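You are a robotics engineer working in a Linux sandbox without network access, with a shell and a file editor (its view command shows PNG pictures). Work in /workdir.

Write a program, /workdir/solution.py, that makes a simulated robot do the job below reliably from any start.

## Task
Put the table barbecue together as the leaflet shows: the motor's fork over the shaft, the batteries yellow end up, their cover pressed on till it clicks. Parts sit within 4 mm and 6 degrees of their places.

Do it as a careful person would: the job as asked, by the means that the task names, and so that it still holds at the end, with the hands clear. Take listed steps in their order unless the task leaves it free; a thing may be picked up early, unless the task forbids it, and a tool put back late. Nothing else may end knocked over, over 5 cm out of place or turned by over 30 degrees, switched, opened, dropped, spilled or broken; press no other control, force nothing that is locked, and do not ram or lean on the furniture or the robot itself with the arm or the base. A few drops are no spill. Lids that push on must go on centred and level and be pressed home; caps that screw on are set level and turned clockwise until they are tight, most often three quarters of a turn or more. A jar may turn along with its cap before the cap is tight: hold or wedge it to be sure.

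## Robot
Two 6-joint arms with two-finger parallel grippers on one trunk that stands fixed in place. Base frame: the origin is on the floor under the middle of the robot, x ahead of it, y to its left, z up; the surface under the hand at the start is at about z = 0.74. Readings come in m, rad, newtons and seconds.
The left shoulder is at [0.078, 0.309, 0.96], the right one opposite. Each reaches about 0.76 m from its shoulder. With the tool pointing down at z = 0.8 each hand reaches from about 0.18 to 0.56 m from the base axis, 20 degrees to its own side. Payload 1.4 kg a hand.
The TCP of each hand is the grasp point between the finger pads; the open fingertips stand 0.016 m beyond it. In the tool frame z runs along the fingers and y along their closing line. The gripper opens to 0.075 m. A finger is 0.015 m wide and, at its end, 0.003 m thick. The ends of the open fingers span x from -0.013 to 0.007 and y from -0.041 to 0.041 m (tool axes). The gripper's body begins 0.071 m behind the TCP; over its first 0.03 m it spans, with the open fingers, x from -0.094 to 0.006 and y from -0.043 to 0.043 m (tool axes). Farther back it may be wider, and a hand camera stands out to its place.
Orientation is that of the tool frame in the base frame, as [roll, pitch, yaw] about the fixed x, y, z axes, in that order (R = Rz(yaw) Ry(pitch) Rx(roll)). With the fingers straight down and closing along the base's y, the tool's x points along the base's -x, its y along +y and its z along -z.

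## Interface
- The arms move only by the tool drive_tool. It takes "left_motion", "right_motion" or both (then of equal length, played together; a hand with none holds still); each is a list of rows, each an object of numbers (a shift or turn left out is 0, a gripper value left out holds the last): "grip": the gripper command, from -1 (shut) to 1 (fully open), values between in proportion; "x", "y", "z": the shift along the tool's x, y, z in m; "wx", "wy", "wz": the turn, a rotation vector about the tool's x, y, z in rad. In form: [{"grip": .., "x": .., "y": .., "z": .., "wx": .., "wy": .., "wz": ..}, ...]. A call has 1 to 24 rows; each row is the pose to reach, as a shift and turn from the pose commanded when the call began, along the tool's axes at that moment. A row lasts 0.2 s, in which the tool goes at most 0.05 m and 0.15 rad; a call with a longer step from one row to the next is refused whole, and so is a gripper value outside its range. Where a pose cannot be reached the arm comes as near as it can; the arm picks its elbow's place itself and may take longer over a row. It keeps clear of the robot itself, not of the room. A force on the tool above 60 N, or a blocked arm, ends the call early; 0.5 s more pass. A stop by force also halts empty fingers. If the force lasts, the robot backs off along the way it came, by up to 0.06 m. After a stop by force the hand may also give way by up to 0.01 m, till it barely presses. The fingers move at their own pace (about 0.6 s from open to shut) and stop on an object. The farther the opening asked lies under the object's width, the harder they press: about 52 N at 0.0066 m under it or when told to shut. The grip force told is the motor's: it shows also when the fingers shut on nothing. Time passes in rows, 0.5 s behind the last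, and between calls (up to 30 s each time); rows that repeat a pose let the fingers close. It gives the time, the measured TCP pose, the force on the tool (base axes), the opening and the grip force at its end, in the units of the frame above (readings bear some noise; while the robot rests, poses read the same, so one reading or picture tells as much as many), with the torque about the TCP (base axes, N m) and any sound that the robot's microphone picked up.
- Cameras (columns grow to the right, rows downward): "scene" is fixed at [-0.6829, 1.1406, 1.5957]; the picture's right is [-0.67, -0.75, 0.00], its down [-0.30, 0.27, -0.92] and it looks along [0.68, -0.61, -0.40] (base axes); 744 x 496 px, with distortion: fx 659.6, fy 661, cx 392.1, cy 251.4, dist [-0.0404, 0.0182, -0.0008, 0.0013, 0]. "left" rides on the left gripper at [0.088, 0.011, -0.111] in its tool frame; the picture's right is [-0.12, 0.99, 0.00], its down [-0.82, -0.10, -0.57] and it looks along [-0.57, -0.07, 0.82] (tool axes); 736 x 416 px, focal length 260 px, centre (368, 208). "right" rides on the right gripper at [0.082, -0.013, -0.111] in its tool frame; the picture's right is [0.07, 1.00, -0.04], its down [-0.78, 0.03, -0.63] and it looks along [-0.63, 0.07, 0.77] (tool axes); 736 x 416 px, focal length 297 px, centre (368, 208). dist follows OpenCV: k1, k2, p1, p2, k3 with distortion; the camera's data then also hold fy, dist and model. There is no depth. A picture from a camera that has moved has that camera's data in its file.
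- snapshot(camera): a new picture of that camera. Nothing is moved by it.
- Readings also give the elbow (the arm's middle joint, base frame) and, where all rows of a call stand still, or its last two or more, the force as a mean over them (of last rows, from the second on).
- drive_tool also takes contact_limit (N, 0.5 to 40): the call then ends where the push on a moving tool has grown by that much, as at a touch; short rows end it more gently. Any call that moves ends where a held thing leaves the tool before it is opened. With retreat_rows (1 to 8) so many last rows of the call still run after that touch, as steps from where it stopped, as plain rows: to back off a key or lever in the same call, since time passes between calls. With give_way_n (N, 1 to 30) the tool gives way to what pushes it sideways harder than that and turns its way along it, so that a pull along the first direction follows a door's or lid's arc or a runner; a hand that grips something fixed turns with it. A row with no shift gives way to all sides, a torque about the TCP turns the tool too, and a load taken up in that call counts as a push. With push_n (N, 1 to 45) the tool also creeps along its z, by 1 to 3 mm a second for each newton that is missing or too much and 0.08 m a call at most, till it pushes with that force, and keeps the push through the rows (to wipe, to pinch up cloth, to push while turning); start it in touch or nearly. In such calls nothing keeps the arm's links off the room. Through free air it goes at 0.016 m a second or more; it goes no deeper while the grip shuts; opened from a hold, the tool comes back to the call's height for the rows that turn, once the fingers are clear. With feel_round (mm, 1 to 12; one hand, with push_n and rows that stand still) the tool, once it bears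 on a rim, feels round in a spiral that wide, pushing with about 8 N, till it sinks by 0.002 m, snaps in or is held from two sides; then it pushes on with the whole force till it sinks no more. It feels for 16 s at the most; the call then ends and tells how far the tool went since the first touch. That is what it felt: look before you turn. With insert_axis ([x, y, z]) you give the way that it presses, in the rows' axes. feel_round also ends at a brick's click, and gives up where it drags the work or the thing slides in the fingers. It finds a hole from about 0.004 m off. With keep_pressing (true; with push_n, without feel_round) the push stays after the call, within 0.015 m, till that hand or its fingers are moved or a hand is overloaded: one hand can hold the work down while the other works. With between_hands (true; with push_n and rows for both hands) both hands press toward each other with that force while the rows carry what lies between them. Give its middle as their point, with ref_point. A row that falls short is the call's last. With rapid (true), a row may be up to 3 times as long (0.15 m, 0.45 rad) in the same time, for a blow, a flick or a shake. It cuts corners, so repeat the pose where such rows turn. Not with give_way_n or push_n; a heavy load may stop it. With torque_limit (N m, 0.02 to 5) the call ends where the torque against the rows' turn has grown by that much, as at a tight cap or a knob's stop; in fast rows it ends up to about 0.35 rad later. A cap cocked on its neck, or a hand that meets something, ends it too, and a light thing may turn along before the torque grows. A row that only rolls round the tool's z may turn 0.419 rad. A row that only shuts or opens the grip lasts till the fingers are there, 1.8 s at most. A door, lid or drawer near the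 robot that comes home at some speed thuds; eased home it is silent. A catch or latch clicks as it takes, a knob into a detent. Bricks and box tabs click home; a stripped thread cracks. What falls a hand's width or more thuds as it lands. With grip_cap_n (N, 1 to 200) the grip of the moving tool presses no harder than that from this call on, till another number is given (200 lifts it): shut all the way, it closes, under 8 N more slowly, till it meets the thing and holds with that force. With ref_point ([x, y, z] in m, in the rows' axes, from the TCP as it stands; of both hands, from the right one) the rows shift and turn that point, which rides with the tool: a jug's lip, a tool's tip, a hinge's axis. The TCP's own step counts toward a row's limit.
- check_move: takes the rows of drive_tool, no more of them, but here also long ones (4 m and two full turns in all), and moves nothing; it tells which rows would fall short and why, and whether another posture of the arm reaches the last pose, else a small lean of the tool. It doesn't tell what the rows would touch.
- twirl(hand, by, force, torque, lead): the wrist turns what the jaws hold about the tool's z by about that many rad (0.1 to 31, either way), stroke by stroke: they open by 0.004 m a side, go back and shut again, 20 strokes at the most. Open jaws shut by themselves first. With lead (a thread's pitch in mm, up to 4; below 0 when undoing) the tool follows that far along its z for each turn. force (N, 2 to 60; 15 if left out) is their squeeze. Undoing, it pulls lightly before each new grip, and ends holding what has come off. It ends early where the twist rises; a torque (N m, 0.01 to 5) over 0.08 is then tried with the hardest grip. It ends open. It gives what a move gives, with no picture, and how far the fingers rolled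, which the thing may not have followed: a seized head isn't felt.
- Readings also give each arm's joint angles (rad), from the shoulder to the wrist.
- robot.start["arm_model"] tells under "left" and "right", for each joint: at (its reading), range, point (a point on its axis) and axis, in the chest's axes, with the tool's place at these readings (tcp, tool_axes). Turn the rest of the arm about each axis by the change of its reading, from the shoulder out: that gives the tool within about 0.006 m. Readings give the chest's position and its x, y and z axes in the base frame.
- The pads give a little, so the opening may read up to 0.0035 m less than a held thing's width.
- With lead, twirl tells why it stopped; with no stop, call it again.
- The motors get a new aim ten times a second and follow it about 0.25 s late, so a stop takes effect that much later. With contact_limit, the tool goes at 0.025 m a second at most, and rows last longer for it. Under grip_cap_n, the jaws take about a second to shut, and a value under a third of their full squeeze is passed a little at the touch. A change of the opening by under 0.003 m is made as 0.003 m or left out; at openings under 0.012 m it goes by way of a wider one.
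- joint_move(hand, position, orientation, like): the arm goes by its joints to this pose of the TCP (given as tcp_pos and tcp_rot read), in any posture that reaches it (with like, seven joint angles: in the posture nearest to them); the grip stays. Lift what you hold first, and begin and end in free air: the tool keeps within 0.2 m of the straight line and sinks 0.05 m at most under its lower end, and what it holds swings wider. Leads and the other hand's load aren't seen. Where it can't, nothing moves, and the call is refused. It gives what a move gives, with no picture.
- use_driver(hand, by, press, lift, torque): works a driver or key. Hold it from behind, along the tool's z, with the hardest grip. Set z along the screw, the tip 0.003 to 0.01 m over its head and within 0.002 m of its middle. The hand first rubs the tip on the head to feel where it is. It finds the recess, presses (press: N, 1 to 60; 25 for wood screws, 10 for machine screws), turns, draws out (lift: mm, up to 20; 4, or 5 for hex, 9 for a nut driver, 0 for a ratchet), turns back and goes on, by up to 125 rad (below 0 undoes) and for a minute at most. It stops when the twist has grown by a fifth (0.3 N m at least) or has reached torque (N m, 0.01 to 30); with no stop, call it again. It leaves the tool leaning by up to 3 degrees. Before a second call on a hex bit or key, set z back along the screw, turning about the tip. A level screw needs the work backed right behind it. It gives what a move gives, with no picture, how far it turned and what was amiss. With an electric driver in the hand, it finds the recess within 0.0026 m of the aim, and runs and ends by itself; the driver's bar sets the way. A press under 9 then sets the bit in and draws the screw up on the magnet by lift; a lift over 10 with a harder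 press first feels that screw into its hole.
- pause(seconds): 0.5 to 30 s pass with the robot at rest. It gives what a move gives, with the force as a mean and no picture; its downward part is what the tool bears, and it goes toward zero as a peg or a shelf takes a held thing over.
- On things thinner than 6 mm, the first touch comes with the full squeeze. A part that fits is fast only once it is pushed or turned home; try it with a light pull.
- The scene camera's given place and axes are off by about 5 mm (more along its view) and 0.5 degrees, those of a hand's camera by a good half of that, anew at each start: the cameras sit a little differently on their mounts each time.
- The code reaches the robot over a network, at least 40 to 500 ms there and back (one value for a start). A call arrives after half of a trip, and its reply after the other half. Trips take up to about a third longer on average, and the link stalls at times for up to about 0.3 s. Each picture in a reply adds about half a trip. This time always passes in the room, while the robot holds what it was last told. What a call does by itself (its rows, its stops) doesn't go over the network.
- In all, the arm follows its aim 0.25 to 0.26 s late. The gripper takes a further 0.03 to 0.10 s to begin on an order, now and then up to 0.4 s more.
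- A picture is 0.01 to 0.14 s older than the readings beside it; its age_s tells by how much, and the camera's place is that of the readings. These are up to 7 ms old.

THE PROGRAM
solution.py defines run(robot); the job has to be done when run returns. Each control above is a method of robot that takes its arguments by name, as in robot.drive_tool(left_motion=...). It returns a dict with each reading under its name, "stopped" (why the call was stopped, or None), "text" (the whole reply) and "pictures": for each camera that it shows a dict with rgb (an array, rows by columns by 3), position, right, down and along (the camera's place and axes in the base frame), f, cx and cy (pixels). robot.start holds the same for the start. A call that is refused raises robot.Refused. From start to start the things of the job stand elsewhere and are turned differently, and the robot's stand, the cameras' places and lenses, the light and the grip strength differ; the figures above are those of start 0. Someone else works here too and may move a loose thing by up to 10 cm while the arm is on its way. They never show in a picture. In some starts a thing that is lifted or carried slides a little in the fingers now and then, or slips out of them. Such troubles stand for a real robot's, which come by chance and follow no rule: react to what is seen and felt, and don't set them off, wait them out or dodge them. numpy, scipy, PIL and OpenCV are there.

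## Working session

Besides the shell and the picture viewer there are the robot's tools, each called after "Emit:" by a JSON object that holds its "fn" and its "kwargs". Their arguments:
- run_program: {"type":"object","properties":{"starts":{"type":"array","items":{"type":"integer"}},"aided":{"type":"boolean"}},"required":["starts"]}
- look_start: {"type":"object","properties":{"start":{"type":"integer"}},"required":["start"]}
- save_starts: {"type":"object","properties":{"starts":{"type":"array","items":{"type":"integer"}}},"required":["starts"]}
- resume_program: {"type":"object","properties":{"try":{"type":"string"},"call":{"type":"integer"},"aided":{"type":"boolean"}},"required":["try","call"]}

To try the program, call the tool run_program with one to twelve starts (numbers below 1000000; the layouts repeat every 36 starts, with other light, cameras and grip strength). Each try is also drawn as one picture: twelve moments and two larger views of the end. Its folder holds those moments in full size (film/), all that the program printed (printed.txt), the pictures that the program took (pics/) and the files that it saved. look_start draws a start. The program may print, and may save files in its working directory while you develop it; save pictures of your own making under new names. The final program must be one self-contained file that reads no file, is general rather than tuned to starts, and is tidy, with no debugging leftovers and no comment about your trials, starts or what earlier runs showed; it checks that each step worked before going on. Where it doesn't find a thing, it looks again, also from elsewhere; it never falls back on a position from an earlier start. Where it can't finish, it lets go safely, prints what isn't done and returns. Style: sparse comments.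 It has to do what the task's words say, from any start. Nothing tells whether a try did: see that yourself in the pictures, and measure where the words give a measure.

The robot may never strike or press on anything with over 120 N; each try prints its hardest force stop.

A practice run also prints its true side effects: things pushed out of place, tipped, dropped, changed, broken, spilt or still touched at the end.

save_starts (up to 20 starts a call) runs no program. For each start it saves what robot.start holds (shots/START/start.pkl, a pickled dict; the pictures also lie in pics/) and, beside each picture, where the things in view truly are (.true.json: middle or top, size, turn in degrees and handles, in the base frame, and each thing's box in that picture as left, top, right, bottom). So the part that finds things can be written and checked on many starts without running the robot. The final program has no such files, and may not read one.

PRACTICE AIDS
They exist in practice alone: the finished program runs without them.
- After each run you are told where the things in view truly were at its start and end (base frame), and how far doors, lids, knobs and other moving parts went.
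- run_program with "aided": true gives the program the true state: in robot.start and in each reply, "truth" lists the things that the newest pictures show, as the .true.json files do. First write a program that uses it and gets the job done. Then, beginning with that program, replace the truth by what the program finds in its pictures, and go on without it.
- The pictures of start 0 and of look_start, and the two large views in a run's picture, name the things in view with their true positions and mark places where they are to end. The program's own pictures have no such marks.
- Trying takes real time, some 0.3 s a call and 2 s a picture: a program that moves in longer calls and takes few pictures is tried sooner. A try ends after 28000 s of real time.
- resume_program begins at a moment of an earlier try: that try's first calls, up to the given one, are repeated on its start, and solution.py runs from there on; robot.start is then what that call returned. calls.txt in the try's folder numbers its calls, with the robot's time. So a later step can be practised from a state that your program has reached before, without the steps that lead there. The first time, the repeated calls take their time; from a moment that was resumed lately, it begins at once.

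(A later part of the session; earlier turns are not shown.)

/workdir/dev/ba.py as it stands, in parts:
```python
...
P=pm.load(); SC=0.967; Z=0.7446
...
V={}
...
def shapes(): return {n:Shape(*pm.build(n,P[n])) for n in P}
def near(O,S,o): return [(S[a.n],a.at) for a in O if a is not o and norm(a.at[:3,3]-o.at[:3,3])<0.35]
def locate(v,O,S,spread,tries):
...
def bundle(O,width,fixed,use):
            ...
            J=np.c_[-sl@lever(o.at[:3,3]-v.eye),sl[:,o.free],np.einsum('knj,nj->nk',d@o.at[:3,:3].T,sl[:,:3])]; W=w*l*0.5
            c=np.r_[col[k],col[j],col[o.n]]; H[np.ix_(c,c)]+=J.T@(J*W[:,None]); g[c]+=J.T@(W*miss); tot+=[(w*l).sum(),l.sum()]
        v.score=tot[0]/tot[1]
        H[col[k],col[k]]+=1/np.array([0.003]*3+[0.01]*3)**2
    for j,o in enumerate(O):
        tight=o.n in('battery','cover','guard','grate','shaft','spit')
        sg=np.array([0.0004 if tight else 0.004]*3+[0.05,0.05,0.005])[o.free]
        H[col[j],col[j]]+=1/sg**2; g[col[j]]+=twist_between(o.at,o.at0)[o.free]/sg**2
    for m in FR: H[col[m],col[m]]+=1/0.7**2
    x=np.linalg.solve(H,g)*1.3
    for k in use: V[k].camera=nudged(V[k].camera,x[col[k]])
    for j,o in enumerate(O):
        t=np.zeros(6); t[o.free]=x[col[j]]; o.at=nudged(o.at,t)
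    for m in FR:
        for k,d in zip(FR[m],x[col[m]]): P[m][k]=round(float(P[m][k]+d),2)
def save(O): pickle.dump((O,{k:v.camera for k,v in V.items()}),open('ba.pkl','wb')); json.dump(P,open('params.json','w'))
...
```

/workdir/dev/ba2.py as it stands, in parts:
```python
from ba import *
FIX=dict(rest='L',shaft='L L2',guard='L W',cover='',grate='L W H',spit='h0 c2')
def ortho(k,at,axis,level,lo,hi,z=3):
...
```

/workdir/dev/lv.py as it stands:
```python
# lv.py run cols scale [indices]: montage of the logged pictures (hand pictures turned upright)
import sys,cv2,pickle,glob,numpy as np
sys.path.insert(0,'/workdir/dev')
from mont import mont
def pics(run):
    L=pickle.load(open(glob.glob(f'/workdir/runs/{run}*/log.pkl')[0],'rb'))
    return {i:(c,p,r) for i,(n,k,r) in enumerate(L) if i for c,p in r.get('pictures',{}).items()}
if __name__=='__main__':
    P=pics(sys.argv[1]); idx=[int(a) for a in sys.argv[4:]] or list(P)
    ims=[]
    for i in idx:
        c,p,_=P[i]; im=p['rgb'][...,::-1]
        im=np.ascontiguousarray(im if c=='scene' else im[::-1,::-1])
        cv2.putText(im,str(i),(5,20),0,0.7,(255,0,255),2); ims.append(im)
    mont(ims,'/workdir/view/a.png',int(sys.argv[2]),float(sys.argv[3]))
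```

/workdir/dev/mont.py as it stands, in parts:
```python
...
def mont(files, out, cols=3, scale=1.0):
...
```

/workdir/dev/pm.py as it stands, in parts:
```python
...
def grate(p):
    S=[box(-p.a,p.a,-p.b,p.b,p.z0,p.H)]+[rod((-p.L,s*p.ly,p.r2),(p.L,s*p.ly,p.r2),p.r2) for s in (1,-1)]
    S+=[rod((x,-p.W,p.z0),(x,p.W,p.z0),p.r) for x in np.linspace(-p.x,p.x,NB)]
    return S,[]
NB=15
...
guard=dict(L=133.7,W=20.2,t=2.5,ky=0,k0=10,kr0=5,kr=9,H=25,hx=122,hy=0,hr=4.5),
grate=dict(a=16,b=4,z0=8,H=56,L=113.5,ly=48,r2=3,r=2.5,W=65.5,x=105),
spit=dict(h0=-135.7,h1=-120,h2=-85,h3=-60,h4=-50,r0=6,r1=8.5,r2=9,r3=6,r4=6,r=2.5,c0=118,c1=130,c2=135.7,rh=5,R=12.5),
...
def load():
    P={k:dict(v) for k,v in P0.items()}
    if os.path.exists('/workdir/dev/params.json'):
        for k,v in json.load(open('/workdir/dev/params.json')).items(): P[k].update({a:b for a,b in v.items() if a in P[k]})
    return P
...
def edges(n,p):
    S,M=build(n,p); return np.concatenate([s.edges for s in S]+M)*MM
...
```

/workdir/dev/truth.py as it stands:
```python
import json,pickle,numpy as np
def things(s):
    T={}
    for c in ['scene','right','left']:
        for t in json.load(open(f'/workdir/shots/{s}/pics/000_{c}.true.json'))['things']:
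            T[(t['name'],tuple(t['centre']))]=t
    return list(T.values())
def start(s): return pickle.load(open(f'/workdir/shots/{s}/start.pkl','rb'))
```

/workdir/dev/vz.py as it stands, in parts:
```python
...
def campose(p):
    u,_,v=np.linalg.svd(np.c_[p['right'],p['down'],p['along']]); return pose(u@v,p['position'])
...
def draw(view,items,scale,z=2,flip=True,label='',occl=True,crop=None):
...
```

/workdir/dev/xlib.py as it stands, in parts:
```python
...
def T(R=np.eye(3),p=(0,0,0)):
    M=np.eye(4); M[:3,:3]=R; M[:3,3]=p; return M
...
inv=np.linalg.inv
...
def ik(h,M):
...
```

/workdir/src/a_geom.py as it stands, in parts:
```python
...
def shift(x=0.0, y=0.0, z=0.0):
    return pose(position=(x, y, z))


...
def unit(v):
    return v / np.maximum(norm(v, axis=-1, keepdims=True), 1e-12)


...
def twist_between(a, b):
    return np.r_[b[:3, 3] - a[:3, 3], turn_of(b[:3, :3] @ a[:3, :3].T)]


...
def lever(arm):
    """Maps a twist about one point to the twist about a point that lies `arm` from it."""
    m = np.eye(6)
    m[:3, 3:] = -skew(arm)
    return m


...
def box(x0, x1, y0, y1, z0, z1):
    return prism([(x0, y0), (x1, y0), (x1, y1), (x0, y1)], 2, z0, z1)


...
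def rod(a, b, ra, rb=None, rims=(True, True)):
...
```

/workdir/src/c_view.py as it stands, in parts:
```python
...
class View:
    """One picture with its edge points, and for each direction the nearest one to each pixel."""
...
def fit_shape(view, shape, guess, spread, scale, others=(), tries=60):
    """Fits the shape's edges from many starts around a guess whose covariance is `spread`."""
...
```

View /workdir/view/a.png

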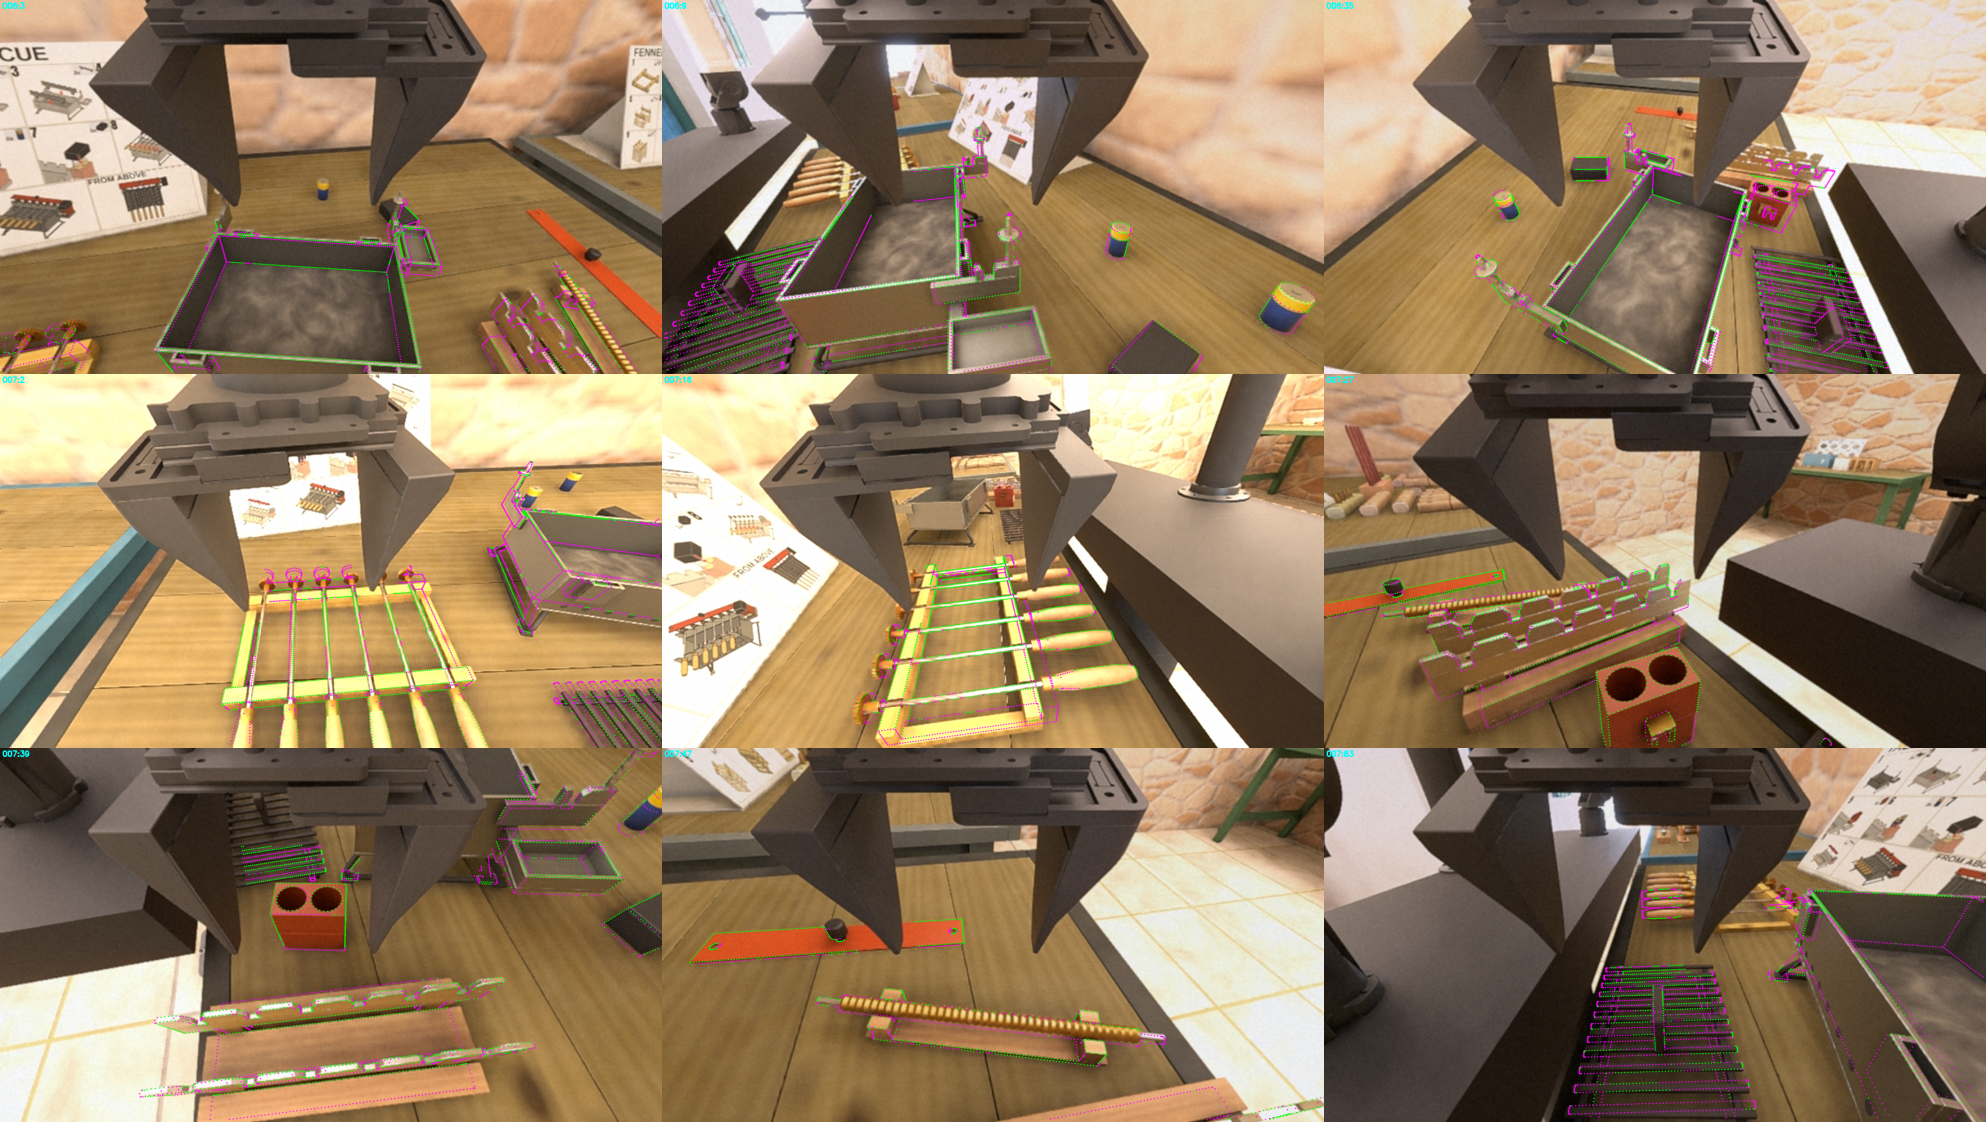

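```bash
cd /workdir/dev; python3 - <<'E'
s=open('ba.py').read()
s=s.replace("    for m in FR: H[col[m],col[m]]+=1/0.7**2\n","""    for m in FR:
        H[col[m],col[m]]+=1/0.7**2
        e0=pm.edges(m,P[m]); d0=e0[:,1,:3]-e0[:,0,:3]; ln=norm(d0,axis=1); thin=(ln<0.0075)
        D=np.einsum('kej,ej->ek',dE[m][:,thin,1,:3]-dE[m][:,thin,0,:3],unit(d0[thin]))*1000
        D=np.unique(np.r_[D,dE[m][:,:,0,3].T*1000].round(2),axis=0)
        H[np.ix_(col[m],col[m])]+=D.T@D*(1e5 if width>1.3 else 30)
""").replace("round(float(P[m][k]+d),2)","round(float(P[m][k]+np.clip(d,-1.5,1.5)),2)")
open('ba.py','w').write(s)
s=open('ba2.py').read()
s=s.replace("spit='h0 c2')","spit='h0 c2 c1',trough='gt gz1')")
open('ba2.py','w').write(s)
E
time python3 ba2.py
```

```text
{'006:3': 0.66, '006:5': 0.57, '006:7': 0.71, '006:9': 0.55, '006:11': 0.69, '006:14': 0.61, '006:17': 0.6, '006:20': 0.62, '006:23': 0.59, '006:26': 0.45, '006:29': 0.62, '006:32': 0.69, '006:35': 0.48, '006:37': 0.54, '007:2': 0.51, '007:5': 0.67, '007:9': 0.61, '007:13': 0.59, '007:16': 0.66, '007:19': 0.6, '007:23': 0.72, '007:27': 0.65, '007:31': 0.67, '007:35': 0.59, '007:39': 0.69, '007:43': 0.58, '007:47': 0.66, '007:51': 0.7, '007:55': 0.55, '007:59': 0.65, '007:63': 0.73, '007:67': 0.86, '007:71': 0.87, '007:75': 0.74, '007:79': 0.49, '007:83': 0.42}
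grate {'a': 19.41, 'b': 3.51, 'z0': 4.88, 'H': 56, 'L': 113.5, 'ly': 51.32, 'r2': 3.02, 'r': 2.12, 'W': 65.5, 'x': 106.8}
restrack {'L': 105.7, 'y1': 18.64, 'y2': 23.9, 'y3': 43.42, 'z0': 5.65, 'H': 21.72}
spitrack {'x0': 62.97, 'w': 15.7, 'L': 144.31, 'H': 25.71, 'y0': 130.01, 'y1': 144.45, 'h': 8.42}
real	0m27.204s
user	0m48.322s
sys	0m0.320s
```

View /workdir/view/a.png

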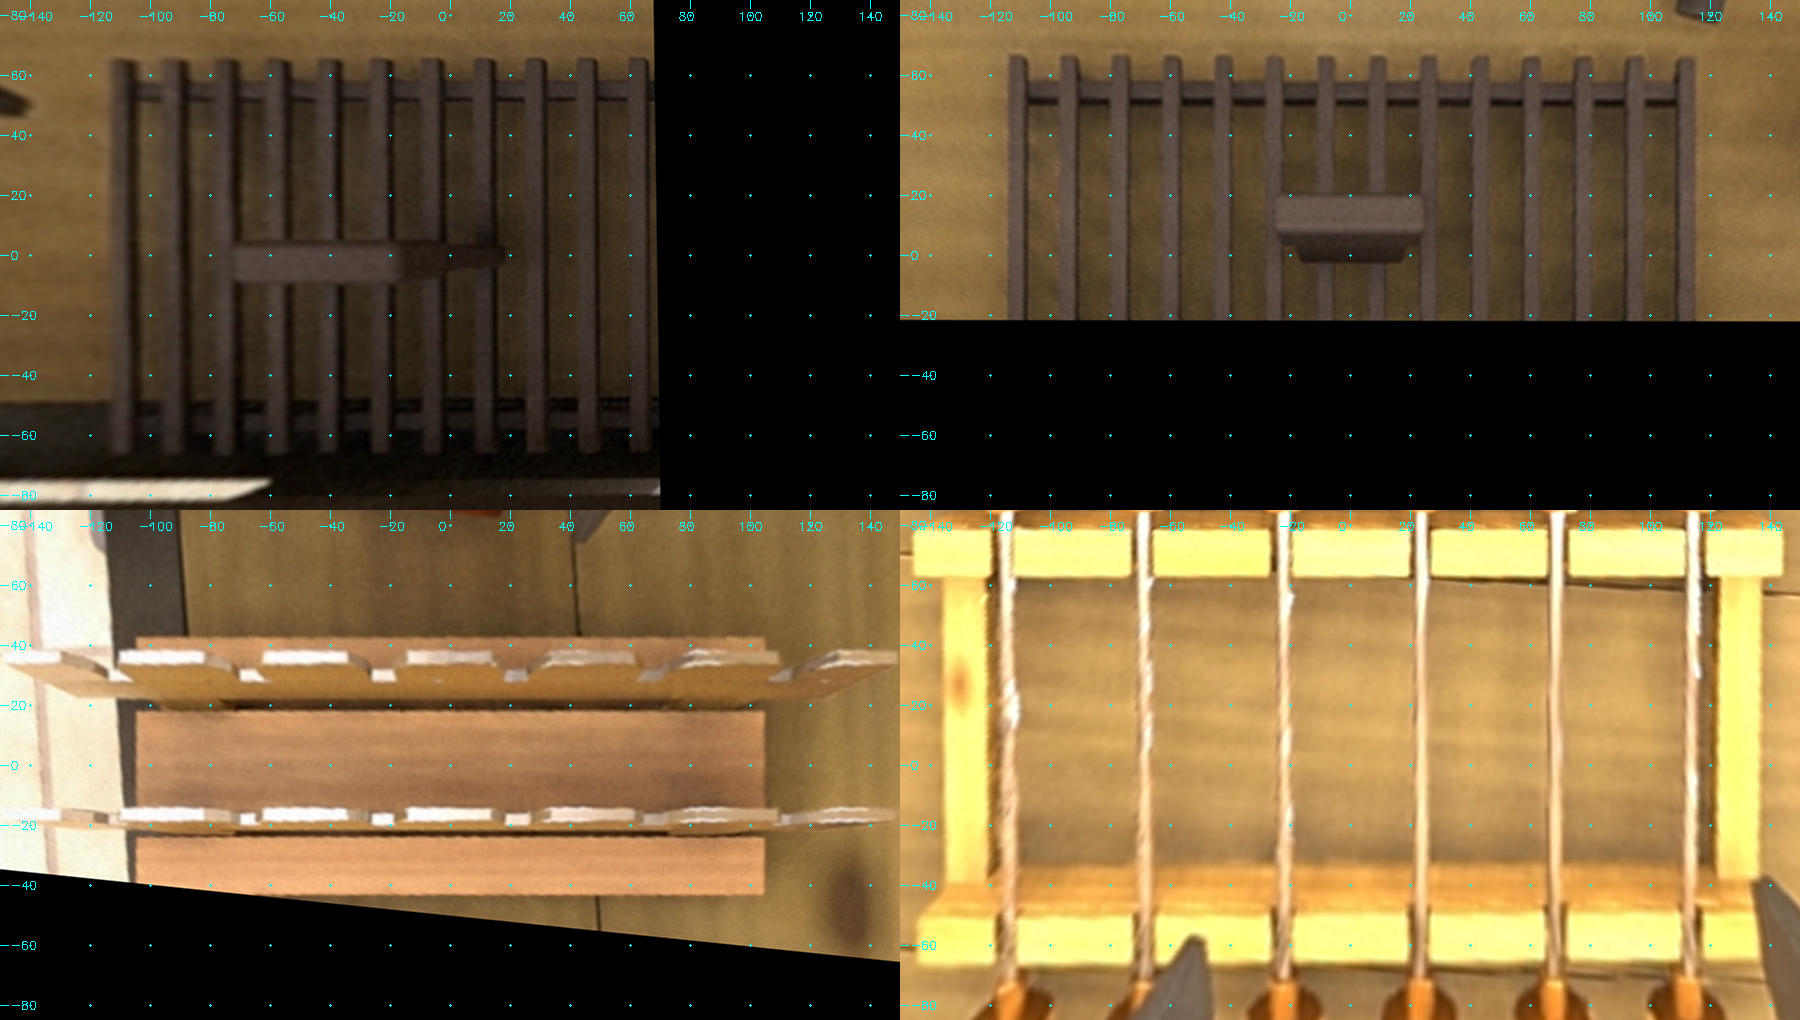

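```bash
cd /workdir/dev; python3 - <<'E'
s=open('pm.py').read()
s=s.replace("""[rod((-p.L,s*p.ly,p.r2),(p.L,s*p.ly,p.r2),p.r2) for s in (1,-1)]
    S+=[rod((x,-p.W,p.z0),(x,p.W,p.z0),p.r) for x in np.linspace(-p.x,p.x,NB)]""","""[box(-p.L,p.L,s*p.ly-p.r2,s*p.ly+p.r2,0,p.z1) for s in (1,-1)]
    S+=[box(x-p.r,x+p.r,-p.W,p.W,p.z1,p.z0) for x in np.linspace(-p.x,p.x,NB)]""").replace("NB=15","NB=14").replace("grate=dict(","grate=dict(z1=4.5,")
open('pm.py','w').write(s)
E
cat > ba3.py <<'E'
from ba2 import *
O=load()
P['grate'].update(x=111,r=2.5,ly=56,r2=2.5,z1=4.5,z0=9,a=18,b=4)
P['spitrack'].update(x0=56.5,y0=122,y1=137,h=16)
for o in O:
    if o.n=='grate': o.at=o.at0.copy()
    if o.n=='spitrack': o.at=o.at@shift(-0.0065*SC); o.at0=o.at.copy()
for rep in range(2):
    S=shapes()
    for k,v in V.items(): locate(v,O,S,np.diag([0.005]*3+[0.02]*3)**2,200)
    for w in (2.5,2,1.5,1.5,1.2,1,1,0.8,0.8,0.8): bundle(O,w,FIX,list(V))
print({k:round(float(v.score),2) for k,v in V.items()})
save(O)
for m in P: print(m,' '.join(f'{k}={v:.1f}' for k,v in P[m].items()))
for o in O: print(o.n,(twist_between(o.at0,o.at)*[1000,1000,1000,57.3,57.3,57.3]).round(1),round((o.at[2,3]-Z)/SC*1000,1))
S=shapes()
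def cr(k,n,z,j=0):
    a=[o for o in O if o.n==n][j]
    return draw(V[k],[(S[n],a.at)]+near(O,S,a),SC,z,label=k,crop=(900,420))
mont([cr('006:9','trough',2),cr('007:39','trough',3),cr('007:31','rest',2.4,1),cr('007:16','spit',2.6)],'../view/a.png',2)
E
time python3 ba3.py
```

```text
{'006:3': 0.66, '006:5': 0.64, '006:7': 0.71, '006:9': 0.65, '006:11': 0.69, '006:14': 0.68, '006:17': 0.62, '006:20': 0.67, '006:23': 0.71, '006:26': 0.58, '006:29': 0.61, '006:32': 0.65, '006:35': 0.63, '006:37': 0.63, '007:2': 0.5, '007:5': 0.48, '007:9': 0.59, '007:13': 0.54, '007:16': 0.53, '007:19': 0.48, '007:23': 0.72, '007:27': 0.65, '007:31': 0.68, '007:35': 0.57, '007:39': 0.71, '007:43': 0.55, '007:47': 0.67, '007:51': 0.71, '007:55': 0.53, '007:59': 0.65, '007:63': 0.73, '007:67': 0.85, '007:71': 0.87, '007:75': 0.75, '007:79': 0.59, '007:83': 0.67}
trough L=120.5 W=72.2 H=109.3 z0=45.5 zf=47.9 t=2.9 p0=72.3 p1=101.3 pt=3.2 pi=77.3 po=80.3 pz0=79.7 pz1=109.4 lx=108.4 ly0=40.6 ly1=96.0 lr=3.6 fw=3.1 fy0=76.0 fy1=93.7 fh=4.0 cz=9.1 cr=3.8 bx=126.4 by0=48.3 by1=121.2 bz0=88.3 bz1=107.0 n0=85.0 ny=96.6 nw=4.0 nw2=6.6 nz0=114.3 nz1=119.1 gx=123.5 gy=113.8 gr=2.7 gz=150.1 gt=2.0 gR=7.6 gz1=159.0 top=165.0 tx0=139.0 tx1=181.3 ty0=60.9 ty1=131.9 tz0=68.0 tz1=84.3 tt=3.0 tzf=71.4 ay0=58.6 ay1=69.9 az0=62.9 az1=70.8
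rest L=120.2 t=1.9 z0=-19.9 z1=19.6 z2=28.2 z3=35.9 pitch=38.5 nw=3.6 nw2=8.0 a0=75.9 a1=97.3
restrack L=105.7 y1=18.6 y2=23.9 y3=43.4 z0=5.7 H=21.8
shaft a=116.3 L=137.7 L2=137.7 R=6.1 r=1.9 r2=2.6
cradle L=96.3 W=17.3 h=4.6 x0=74.2 x1=89.5 W2=17.2 z1=14.1 y0=7.7 z2=21.9
motor a=17.3 b=31.7 H=64.5 fx=27.7 fw=8.5 fi=4.8 fz0=32.4 fz1=44.0 fz2=46.0 hy=15.2 hr=13.0
battery H=46.3 r=11.9 zb=31.3
cover a=20.5 b=35.0 H=27.4
guard L=133.7 W=20.2 t=1.7 ky=-0.2 k0=9.3 kr0=5.2 kr=9.2 H=22.4 hx=123.1 hy=-0.1 hr=3.8
grate z1=6.7 a=16.6 b=3.4 z0=10.0 H=56.0 L=113.5 ly=55.9 r2=2.8 r=2.6 W=65.5 x=111.0
spit h0=-135.7 h1=-120.0 h2=-85.0 h3=-57.6 h4=-50.9 r0=8.2 r1=8.9 r2=8.6 r3=6.1 r4=6.2 r=1.9 c0=117.3 c1=130.0 c2=135.7 rh=3.8 R=12.6
spitrack x0=58.3 w=15.8 L=145.1 H=26.0 y0=122.2 y1=138.6 h=17.9
gripper zt=14.9 x1=6.3 x0=-7.3 kn=6.7 kf=66.7 t0=2.6 z1=-14.5 t1=6.3 z2=-52.6 t2=19.4 dy=0.0
trough [-4.2  1.7  0.   0.   0.  -0.5] 0.0
grate [ 0.2 -0.3  0.   0.   0.  -0.3] 0.0
motor [0.4 0.  0.  0.  0.  0.2] 0.0
cover [-0.2  0.   0.   0.   0.   0.1] 0.0
guard [-0.4  0.3  0.   0.   0.  -0.3] 0.0
battery [-0.2 -0.8  0.   0.   0.   0. ] 0.0
battery [0.7 0.1 0.  0.  0.  0. ] 0.0
rest [-0.3 -0.6  2.3 -2.9  0.  -0.2] 31.0
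rest [ 0.7 -0.8  2.5 -3.   0.  -0.2] 31.1
restrack [ 0.  -2.2  0.   0.   0.  -0.1] 0.0
shaft [ 0.7 -0.4 -1.   0.   0.  -0.1] 21.1
cradle [ 0.6  0.7  0.   0.   0.  -0. ] 0.0
spit [-0.6  0.9  0.3  0.   0.  -0.1] 23.5
spit [-0.5  0.6  0.4  0.   0.  -0.1] 23.6
spit [-0.3  0.4  0.5  0.   0.  -0.2] 23.7
spit [-0.1  0.3  0.7  0.   0.  -0.2] 23.8
spit [ 0.4 -0.5  0.9  0.   0.  -0.1] 24.1
spit [ 0.4 -0.8  1.3  0.   0.  -0.2] 24.5
spitrack [-1.9  1.   0.   0.   0.   0.3] 0.0
real	0m36.750s
user	1m6.223s
sys	0m0.320s
```

View /workdir/view/a.png

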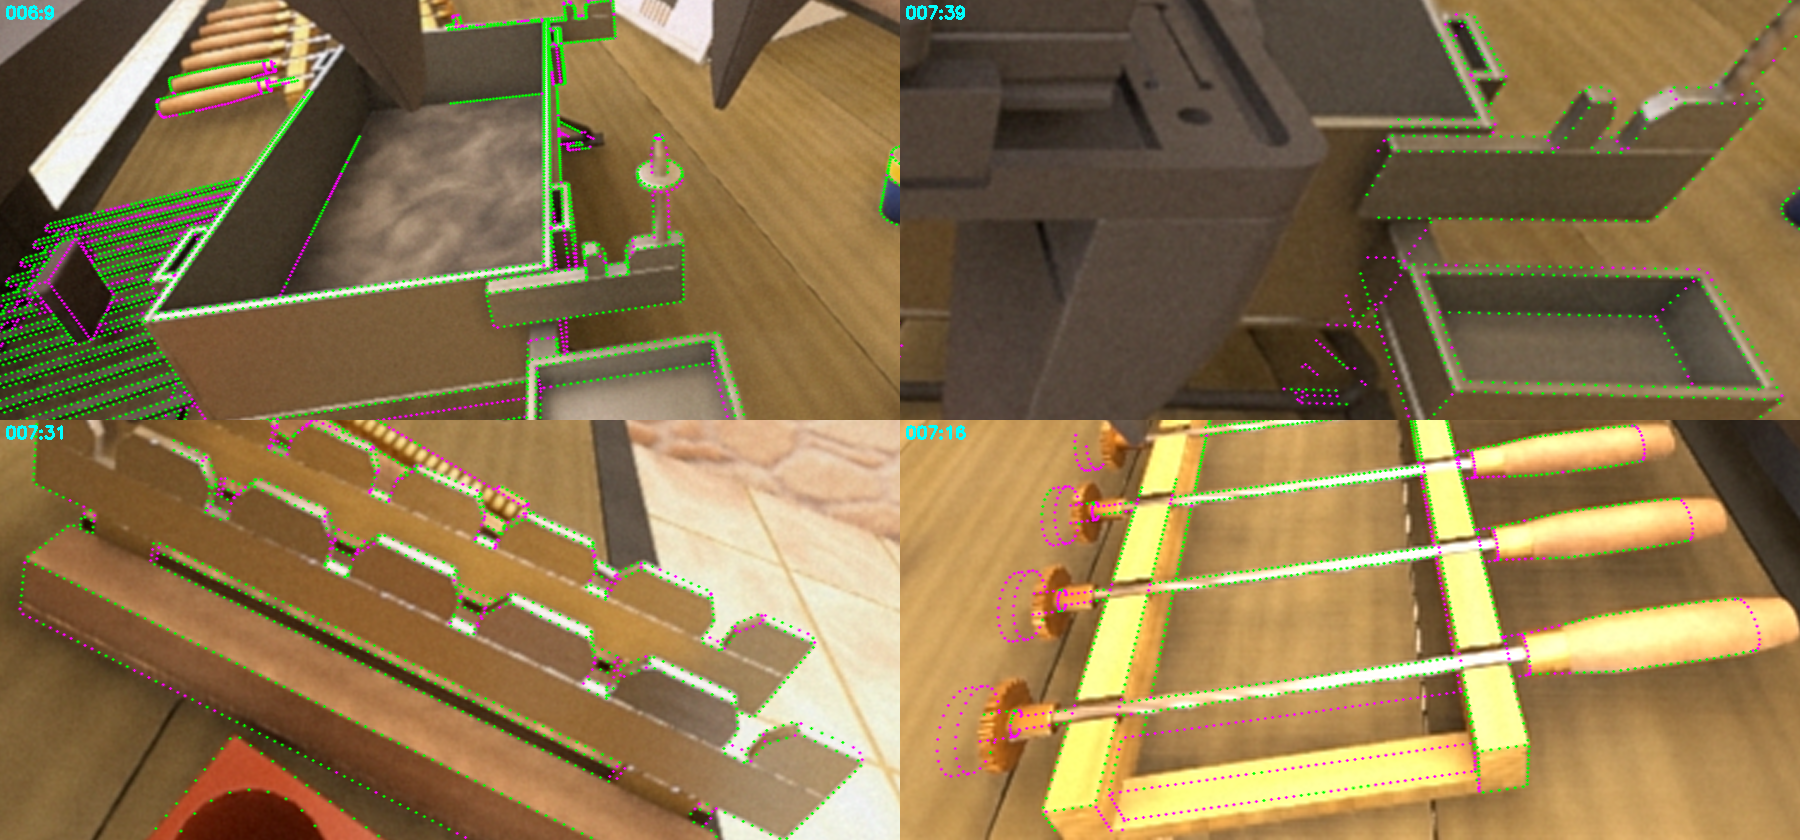

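```bash
cd /workdir/dev; cat > ba3.py <<'E'
from ba2 import *
O=load()
P['spitrack'].update(x0=56.5,y0=122,y1=137,h=10)
P['trough'].update(fw=6,ly0=55,ly1=80,fy0=72,fy1=88,fh=3,lx=108)
for o in O:
    if o.n=='spitrack': o.at=o.at@shift(0.0125*SC); o.at0=o.at.copy()
for rep in range(2):
    S=shapes()
    for k,v in V.items(): locate(v,O,S,np.diag([0.006]*3+[0.02]*3)**2,300)
    for w in (2.5,2,1.5,1.5,1.2,1,1,0.8,0.8,0.8): bundle(O,w,FIX,list(V))
print({k:round(float(v.score),2) for k,v in V.items() if k[:3]=='007'})
save(O)
for m in ['trough','spit','spitrack']: print(m,' '.join(f'{k}={v:.1f}' for k,v in P[m].items()))
g=lambda n,j=0:[o.at for o in O if o.n==n][j]
for j in range(6): print((inv(g('spitrack'))@g('spit',j))[:3,3]/SC*1000)
for j in range(2): print((inv(g('restrack'))@g('rest',j))[:3,3]/SC*1000)
print((inv(g('cradle'))@g('shaft'))[:3,3]/SC*1000)
mont([ortho('007:43',g('trough'),0,108,(-110,-10),(110,60),4),ortho('007:2',g('trough'),0,-108,(-110,-10),(110,60),4),ortho('007:47',g('shaft'),2,0,(-150,-25),(150,25)),ortho('007:16',g('spit'),2,0,(-150,-25),(150,25))],'../view/a.png',2)
E
time python3 ba3.py
```

```text
{'007:2': 0.72, '007:5': 0.61, '007:9': 0.64, '007:13': 0.63, '007:16': 0.63, '007:19': 0.72, '007:23': 0.72, '007:27': 0.65, '007:31': 0.67, '007:35': 0.58, '007:39': 0.72, '007:43': 0.56, '007:47': 0.67, '007:51': 0.71, '007:55': 0.53, '007:59': 0.65, '007:63': 0.73, '007:67': 0.85, '007:71': 0.87, '007:75': 0.75, '007:79': 0.63, '007:83': 0.67}
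trough L=120.6 W=72.3 H=109.2 z0=45.4 zf=47.7 t=2.9 p0=72.4 p1=101.4 pt=3.2 pi=77.3 po=80.4 pz0=79.5 pz1=109.3 lx=109.2 ly0=54.6 ly1=81.5 lr=3.2 fw=3.4 fy0=75.4 fy1=86.6 fh=1.1 cz=10.1 cr=3.9 bx=126.5 by0=48.3 by1=121.3 bz0=88.2 bz1=106.8 n0=85.1 ny=96.6 nw=4.0 nw2=6.6 nz0=114.2 nz1=119.0 gx=123.5 gy=113.8 gr=2.7 gz=150.0 gt=2.0 gR=7.6 gz1=159.0 top=164.9 tx0=139.1 tx1=181.4 ty0=60.9 ty1=132.0 tz0=67.9 tz1=84.2 tt=3.0 tzf=71.3 ay0=58.9 ay1=69.9 az0=61.8 az1=71.1
spit h0=-135.7 h1=-120.0 h2=-85.0 h3=-56.8 h4=-43.0 r0=6.9 r1=8.6 r2=9.0 r3=7.1 r4=6.5 r=1.9 c0=116.4 c1=130.0 c2=135.7 rh=3.9 R=12.3
spitrack x0=57.6 w=15.6 L=144.4 H=25.8 y0=124.9 y1=138.2 h=9.3
[-37.016 115.232  23.152]
[-36.758  68.984  23.149]
[-36.669  23.576  23.073]
[-36.93  -22.558  23.128]
[-36.838 -69.463  23.078]
[ -36.736 -114.93    22.954]
[  0.052 -19.59   31.001]
[ 0.093 22.653 31.137]
[ 0.365 -1.092 21.13 ]
real	0m37.036s
user	1m6.426s
sys	0m0.309s
```

View /workdir/view/a.png

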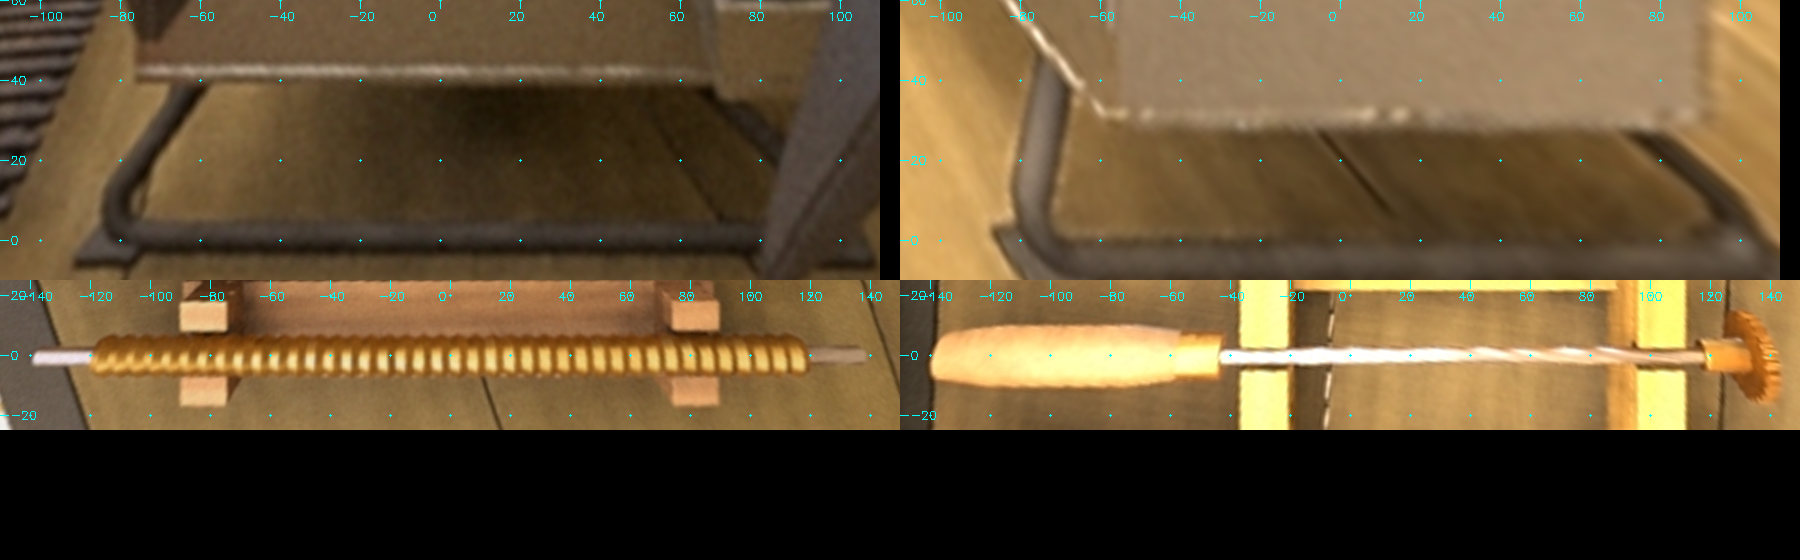

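```bash
cd /workdir/dev; cat > ba3.py <<'E'
from ba2 import *
import glob, xlib
O=load()
P['trough'].update(fw=6,ly0=55,ly1=83,fy0=74,fy1=88,fh=2,lx=111,cz=4,cr=3.5,lr=3.7)
P['shaft'].update(a=118,r=2.5,r2=2.5)
for w in (2.5,2,1.5,1.5,1.2,1,1,0.8,0.8,0.8): bundle(O,w,FIX,list(V))
save(O)
print(' '.join(f'{k}={v:.1f}' for k,v in P['trough'].items() if k[0] in 'lfc'),P['shaft'])
st=start(20); HE={}
for h in HANDS:
    v=View(st['pictures'][h],inv(tcp(st,h))@campose(st['pictures'][h])); L=lever(-v.eye)
    F=fit_shape(v,G,np.eye(4),L@np.diag([0.003]*3+[0.005]*3)**2@L.T,1.0); HE[h]=inv(F.at)@v.camera
xlib.LO-=0.3; xlib.HI+=0.3
D=[]
for run in ['006','007']:
    Lg=pickle.load(open(glob.glob(f'/workdir/runs/{run}*/log.pkl')[0],'rb'))
    for k,v in V.items():
        if k[:3]!=run: continue
        i=int(k[4:]); h=Lg[i][1]['camera']; r=Lg[i-1][2]; prev=[x[2] for x in Lg[:i-1] if h+'_tcp_pos' in x[2]][-1]
        tr=v.camera@inv(HE[h]); q=np.array(r[h+'_joint angles']); qt=xlib.ik(h,tr); qr=xlib.ik(h,tcp(r,h)); J=[0,1,3,4,5,6]
        qc=np.array(Lg[i-1][1]['like'])
        D.append((h,q,tcp(r,h),tr,q-prev[h+'_joint angles']))
        print(k,h[0],'q',' '.join(f'{a:5.2f}' for a in q[J]),'| true-read',' '.join(f'{a:5.1f}' for a in (qt-qr)[J]/DEG),'|',''.join('+' if a>0.01 else '-' if a<-0.01 else '0' for a in (q-prev[h+'_joint angles'])[J]),'| read-cmd',' '.join(f'{a:4.1f}' for a in (qr-qc)[J]/DEG),'|',((tr-tcp(r,h))[:3,3]*1000).round(0))
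pickle.dump(D,open('kin20.pkl','wb'))
E
python3 ba3.py
```

```text
lx=112.7 ly0=52.7 ly1=82.6 lr=3.7 fw=6.8 fy0=72.9 fy1=86.6 fh=0.8 cz=3.0 cr=3.0 {'a': 116.35, 'L': 137.7, 'L2': 137.7, 'R': 6.06, 'r': 2.04, 'r2': 2.57}
006:3 r q  0.17  0.00  1.63  1.19  1.70  0.35 | true-read   0.3   1.9  -1.5   2.1   1.2  -0.0 | +-+-++ | read-cmd -0.1  0.1 -0.1  0.1 -0.1 -0.3 | [-1. -2. -3.]
006:5 r q  0.39 -0.03  1.84  1.23  1.79 -2.02 | true-read   0.1   1.8  -1.0   1.7   2.0  -0.1 | +-+++- | read-cmd  0.0  0.1 -0.1  0.0 -0.1  0.2 | [ 0. -5. -2.]
006:7 r q -0.20  0.42  1.41  0.96  1.58  0.00 | true-read   0.6   2.5  -3.1   3.4   1.2   0.7 | -+---+ | read-cmd -0.0 -0.3  0.3 -0.1  0.2 -0.1 | [-1.  2. -4.]
006:9 r q -0.39  0.56  1.20  1.38  1.07 -1.59 | true-read   1.0   2.8  -3.7   3.6   1.7   0.8 | -+-+-- | read-cmd -0.0  0.0 -0.1  0.0  0.2 -0.0 | [-1.  3. -4.]
006:11 r q -0.07  0.67  1.04  1.41  2.06  1.51 | true-read   0.7   2.8  -4.2   3.9   1.5   0.6 | ++-+++ | read-cmd -0.0 -0.3  0.5 -0.6 -0.2 -0.4 | [-0.  1. -1.]
006:14 r q -0.54  0.44  1.46  1.22  1.48  1.86 | true-read   1.4   1.7  -1.8   2.4   1.6   1.2 | 00+-00 | read-cmd -0.1 -0.1 -0.2  0.2  0.1  0.0 | [-0.  6. -5.]
006:17 r q -0.21  0.58  1.15  1.50  1.39 -2.01 | true-read   1.0   3.0  -4.2   3.6   1.8   0.7 | ++-+-- | read-cmd -0.1 -0.1  0.1 -0.2 -0.0  0.0 | [ 0.  2. -2.]
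006:20 r q  0.14  0.43  1.47  0.95  1.07 -1.51 | true-read   0.6   2.7  -3.5   3.9   2.0   0.2 | 00+-00 | read-cmd  0.0  0.3 -0.5  0.6  0.2 -0.2 | [-1. -1. -7.]
006:23 r q  0.45  0.77  0.89  1.41  2.14  1.95 | true-read   0.2   2.5  -3.7   3.1   1.8  -0.4 | ++-+++ | read-cmd -0.1 -0.2  0.4 -0.4 -0.4 -0.3 | [ 1. -3. -2.]
006:26 r q  0.54  0.76  0.96  1.42  1.67 -1.66 | true-read  -0.1   3.7  -5.7   5.0   2.0  -0.0 | 00+-00 | read-cmd -0.1  0.1  0.0  0.1 -0.0 -0.0 | [ 2. -6. -1.]
006:29 r q  0.42 -0.27  2.24  0.62  1.93  0.52 | true-read  -0.3   1.6  -0.4   0.8   0.9  -0.7 | --+-++ | read-cmd -0.1  0.2 -0.3  0.3 -0.3 -0.2 | [-0. -5. -6.]
006:32 r q  0.16  0.46  1.40  1.23  1.59  0.36 | true-read   0.2   2.2  -2.9   3.1   1.5   0.1 | 00+-00 | read-cmd  0.1 -0.1 -0.0  0.1  0.3  0.0 | [-0. -3. -1.]
006:35 r q  0.31  0.46  1.18  1.52  1.77  1.71 | true-read   0.3   1.9  -2.4   2.2   1.8   0.1 | +0-+++ | read-cmd -0.0  0.1 -0.1 -0.7 -0.1 -0.2 | [ 1. -3. -2.]
006:37 r q -0.36  0.31  1.46  1.44  1.23 -1.77 | true-read   1.0   2.3  -2.5   2.6   1.7   0.9 | --+--- | read-cmd  0.1  0.0  0.1  0.0  0.3  0.3 | [-1.  1. -3.]
007:2 l q  0.46  0.14  1.80  1.16  1.60  0.66 | true-read   1.2  -0.0   0.2  -0.4   1.4  -1.4 | +++-++ | read-cmd -0.0 -0.0 -0.1 -0.1 -0.3 -0.1 | [-1. -1. -1.]
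007:5 l q  0.35  0.62  1.60  0.75  1.67  0.54 | true-read   0.6   0.2  -0.2   0.1   1.2  -1.8 | 0++-00 | read-cmd -0.0  0.0 -0.4  0.5 -0.1  0.1 | [-0.  0. -1.]
007:9 l q  0.03  0.45  1.88  0.70  1.08 -1.34 | true-read   0.8  -0.2   0.4  -0.5   1.7  -1.5 | 0++-00 | read-cmd -0.1 -0.2  0.2 -0.2 -0.0  0.0 | [ 1. -0. -1.]
007:13 l q  0.32 -0.11  2.54  0.54  1.26 -1.06 | true-read   1.3  -0.4   0.2  -0.3   1.9  -1.0 | 0++-00 | read-cmd -0.2 -0.4  0.1  0.0 -0.3 -0.1 | [2. 0. 0.]
007:16 l q  0.13 -0.02  2.11  0.94  1.25 -1.25 | true-read   1.2  -0.4   0.4  -0.6   1.9  -1.0 | -+-+-- | read-cmd  0.2 -0.1  0.1 -0.1  0.5  0.4 | [ 2. -0.  0.]
007:19 l q  0.48  0.88  1.20  1.13  1.64 -0.72 | true-read   0.8   0.7  -0.6   0.0   1.2  -1.7 | 0++-00 | read-cmd  0.0 -0.2  0.1 -0.1 -0.1 -0.1 | [ 2. -3. -2.]
007:23 r q -0.75  0.19  2.12  0.79  1.61  0.84 | true-read   1.7   1.4  -0.8   1.8   1.1   1.8 | 0++-00 | read-cmd -0.1 -0.0 -0.0 -0.1 -0.1 -0.3 | [ 0.  7. -3.]
007:27 r q -0.36  0.01  2.17  1.10  2.05  1.88 | true-read   1.3   1.6  -1.1   1.4   1.1   1.0 | 0++-00 | read-cmd  0.0 -0.1 -0.1  0.1 -0.2  0.0 | [ 1.  2. -1.]
007:31 r q -0.42  0.17  2.13  0.69  2.13  0.81 | true-read   1.3   1.7  -1.5   2.5   1.0   1.2 | 0++-00 | read-cmd  0.1 -0.1 -0.1 -0.1 -0.0 -0.1 | [ 0.  5. -2.]
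007:35 r q -0.95  0.59  1.58  1.38  1.16 -1.92 | true-read   1.9   2.1  -2.1   2.6   1.0   1.2 | 0++-00 | read-cmd -0.1 -0.2 -0.1  0.1  0.1 -0.1 | [ 4.  8. -1.]
007:39 r q -0.51 -0.02  2.34  0.79  1.67 -1.92 | true-read   1.9   2.3  -1.4   1.9   1.4   1.8 | 0++-00 | read-cmd  0.0 -0.0 -0.2  0.2 -0.1  0.1 | [ 0.  4. -3.]
007:43 r q -0.68  0.79  1.28  1.46  1.13 -1.84 | true-read   1.4   2.9  -3.9   3.7   1.1   0.8 | 0++-00 | read-cmd -0.0 -0.2  0.2 -0.1  0.2 -0.1 | [ 2.  6. -1.]
007:47 r q -0.95  0.68  1.38  0.95  1.72  0.84 | true-read   1.4   1.6  -1.4   2.8   0.9   1.4 | 0++-00 | read-cmd  0.1 -0.1 -0.1  0.1  0.0 -0.1 | [ 3. 11. -6.]
007:51 r q -0.92  0.76  1.43  0.67  1.79  1.61 | true-read   1.6   1.5  -1.4   2.9   1.3   1.5 | 0++-00 | read-cmd  0.0 -0.1 -0.1 -0.2 -0.1 -0.2 | [ 3. 11. -9.]
007:55 r q -1.19  0.33  2.00  1.03  1.12 -2.04 | true-read   2.4   1.3  -0.3   1.0   1.0   2.2 | 0++-00 | read-cmd  0.1 -0.1 -0.1  0.0  0.3  0.1 | [ 5. 11. -5.]
007:59 r q -1.15  0.75  1.32  1.34  0.98 -2.04 | true-read   1.9   1.5  -1.2   1.8   1.2   1.6 | 0++-00 | read-cmd -0.0 -0.2 -0.1  0.1  0.2 -0.0 | [ 5. 11. -5.]
007:63 r q -0.97  1.11  0.64  1.11  1.77  1.56 | true-read   1.5   2.7  -3.5   4.0   1.2   1.3 | 0-+-00 | read-cmd -0.1  0.7 -1.1  0.9 -0.3 -0.0 | [  5.  12. -12.]
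007:67 r q -1.22  0.97  1.18  0.69  1.56  1.37 | true-read   1.6   1.3  -0.5   2.3   1.3   1.8 | 00+-00 | read-cmd -0.0  0.1  0.1 -0.3  0.2 -0.2 | [  7.  14. -13.]
007:71 r q -0.77  1.11  0.82  0.61  2.13  0.65 | true-read   1.2   3.5  -5.2   5.7   1.0   1.3 | 0-+-0- | read-cmd -0.0  0.6 -0.7  0.3 -0.1 -0.2 | [  3.  12. -13.]
007:75 r q -0.27  1.01  0.93  0.68  1.63  0.10 | true-read   0.6   3.0  -5.9   5.4   1.3   0.8 | 0-+-0- | read-cmd -0.1 -1.3 -0.9  0.6 -0.0 -0.6 | [-1.  4. -3.]
007:79 r q  0.41 -0.17  2.30  0.82  1.64  0.40 | true-read  -0.6   2.0  -1.0   1.2   1.3  -0.8 | 0++-00 | read-cmd -0.1 -0.4  0.1 -0.0 -0.3 -0.1 | [ 1. -7. -3.]
007:83 r q  0.06 -0.44  2.56  1.00  1.07 -1.54 | true-read   0.4   3.1  -0.9   0.4   2.0   0.0 | 0++-00 | read-cmd -0.2 -0.4  0.1  0.0  0.1 -0.1 | [-1. -5. -5.]
```

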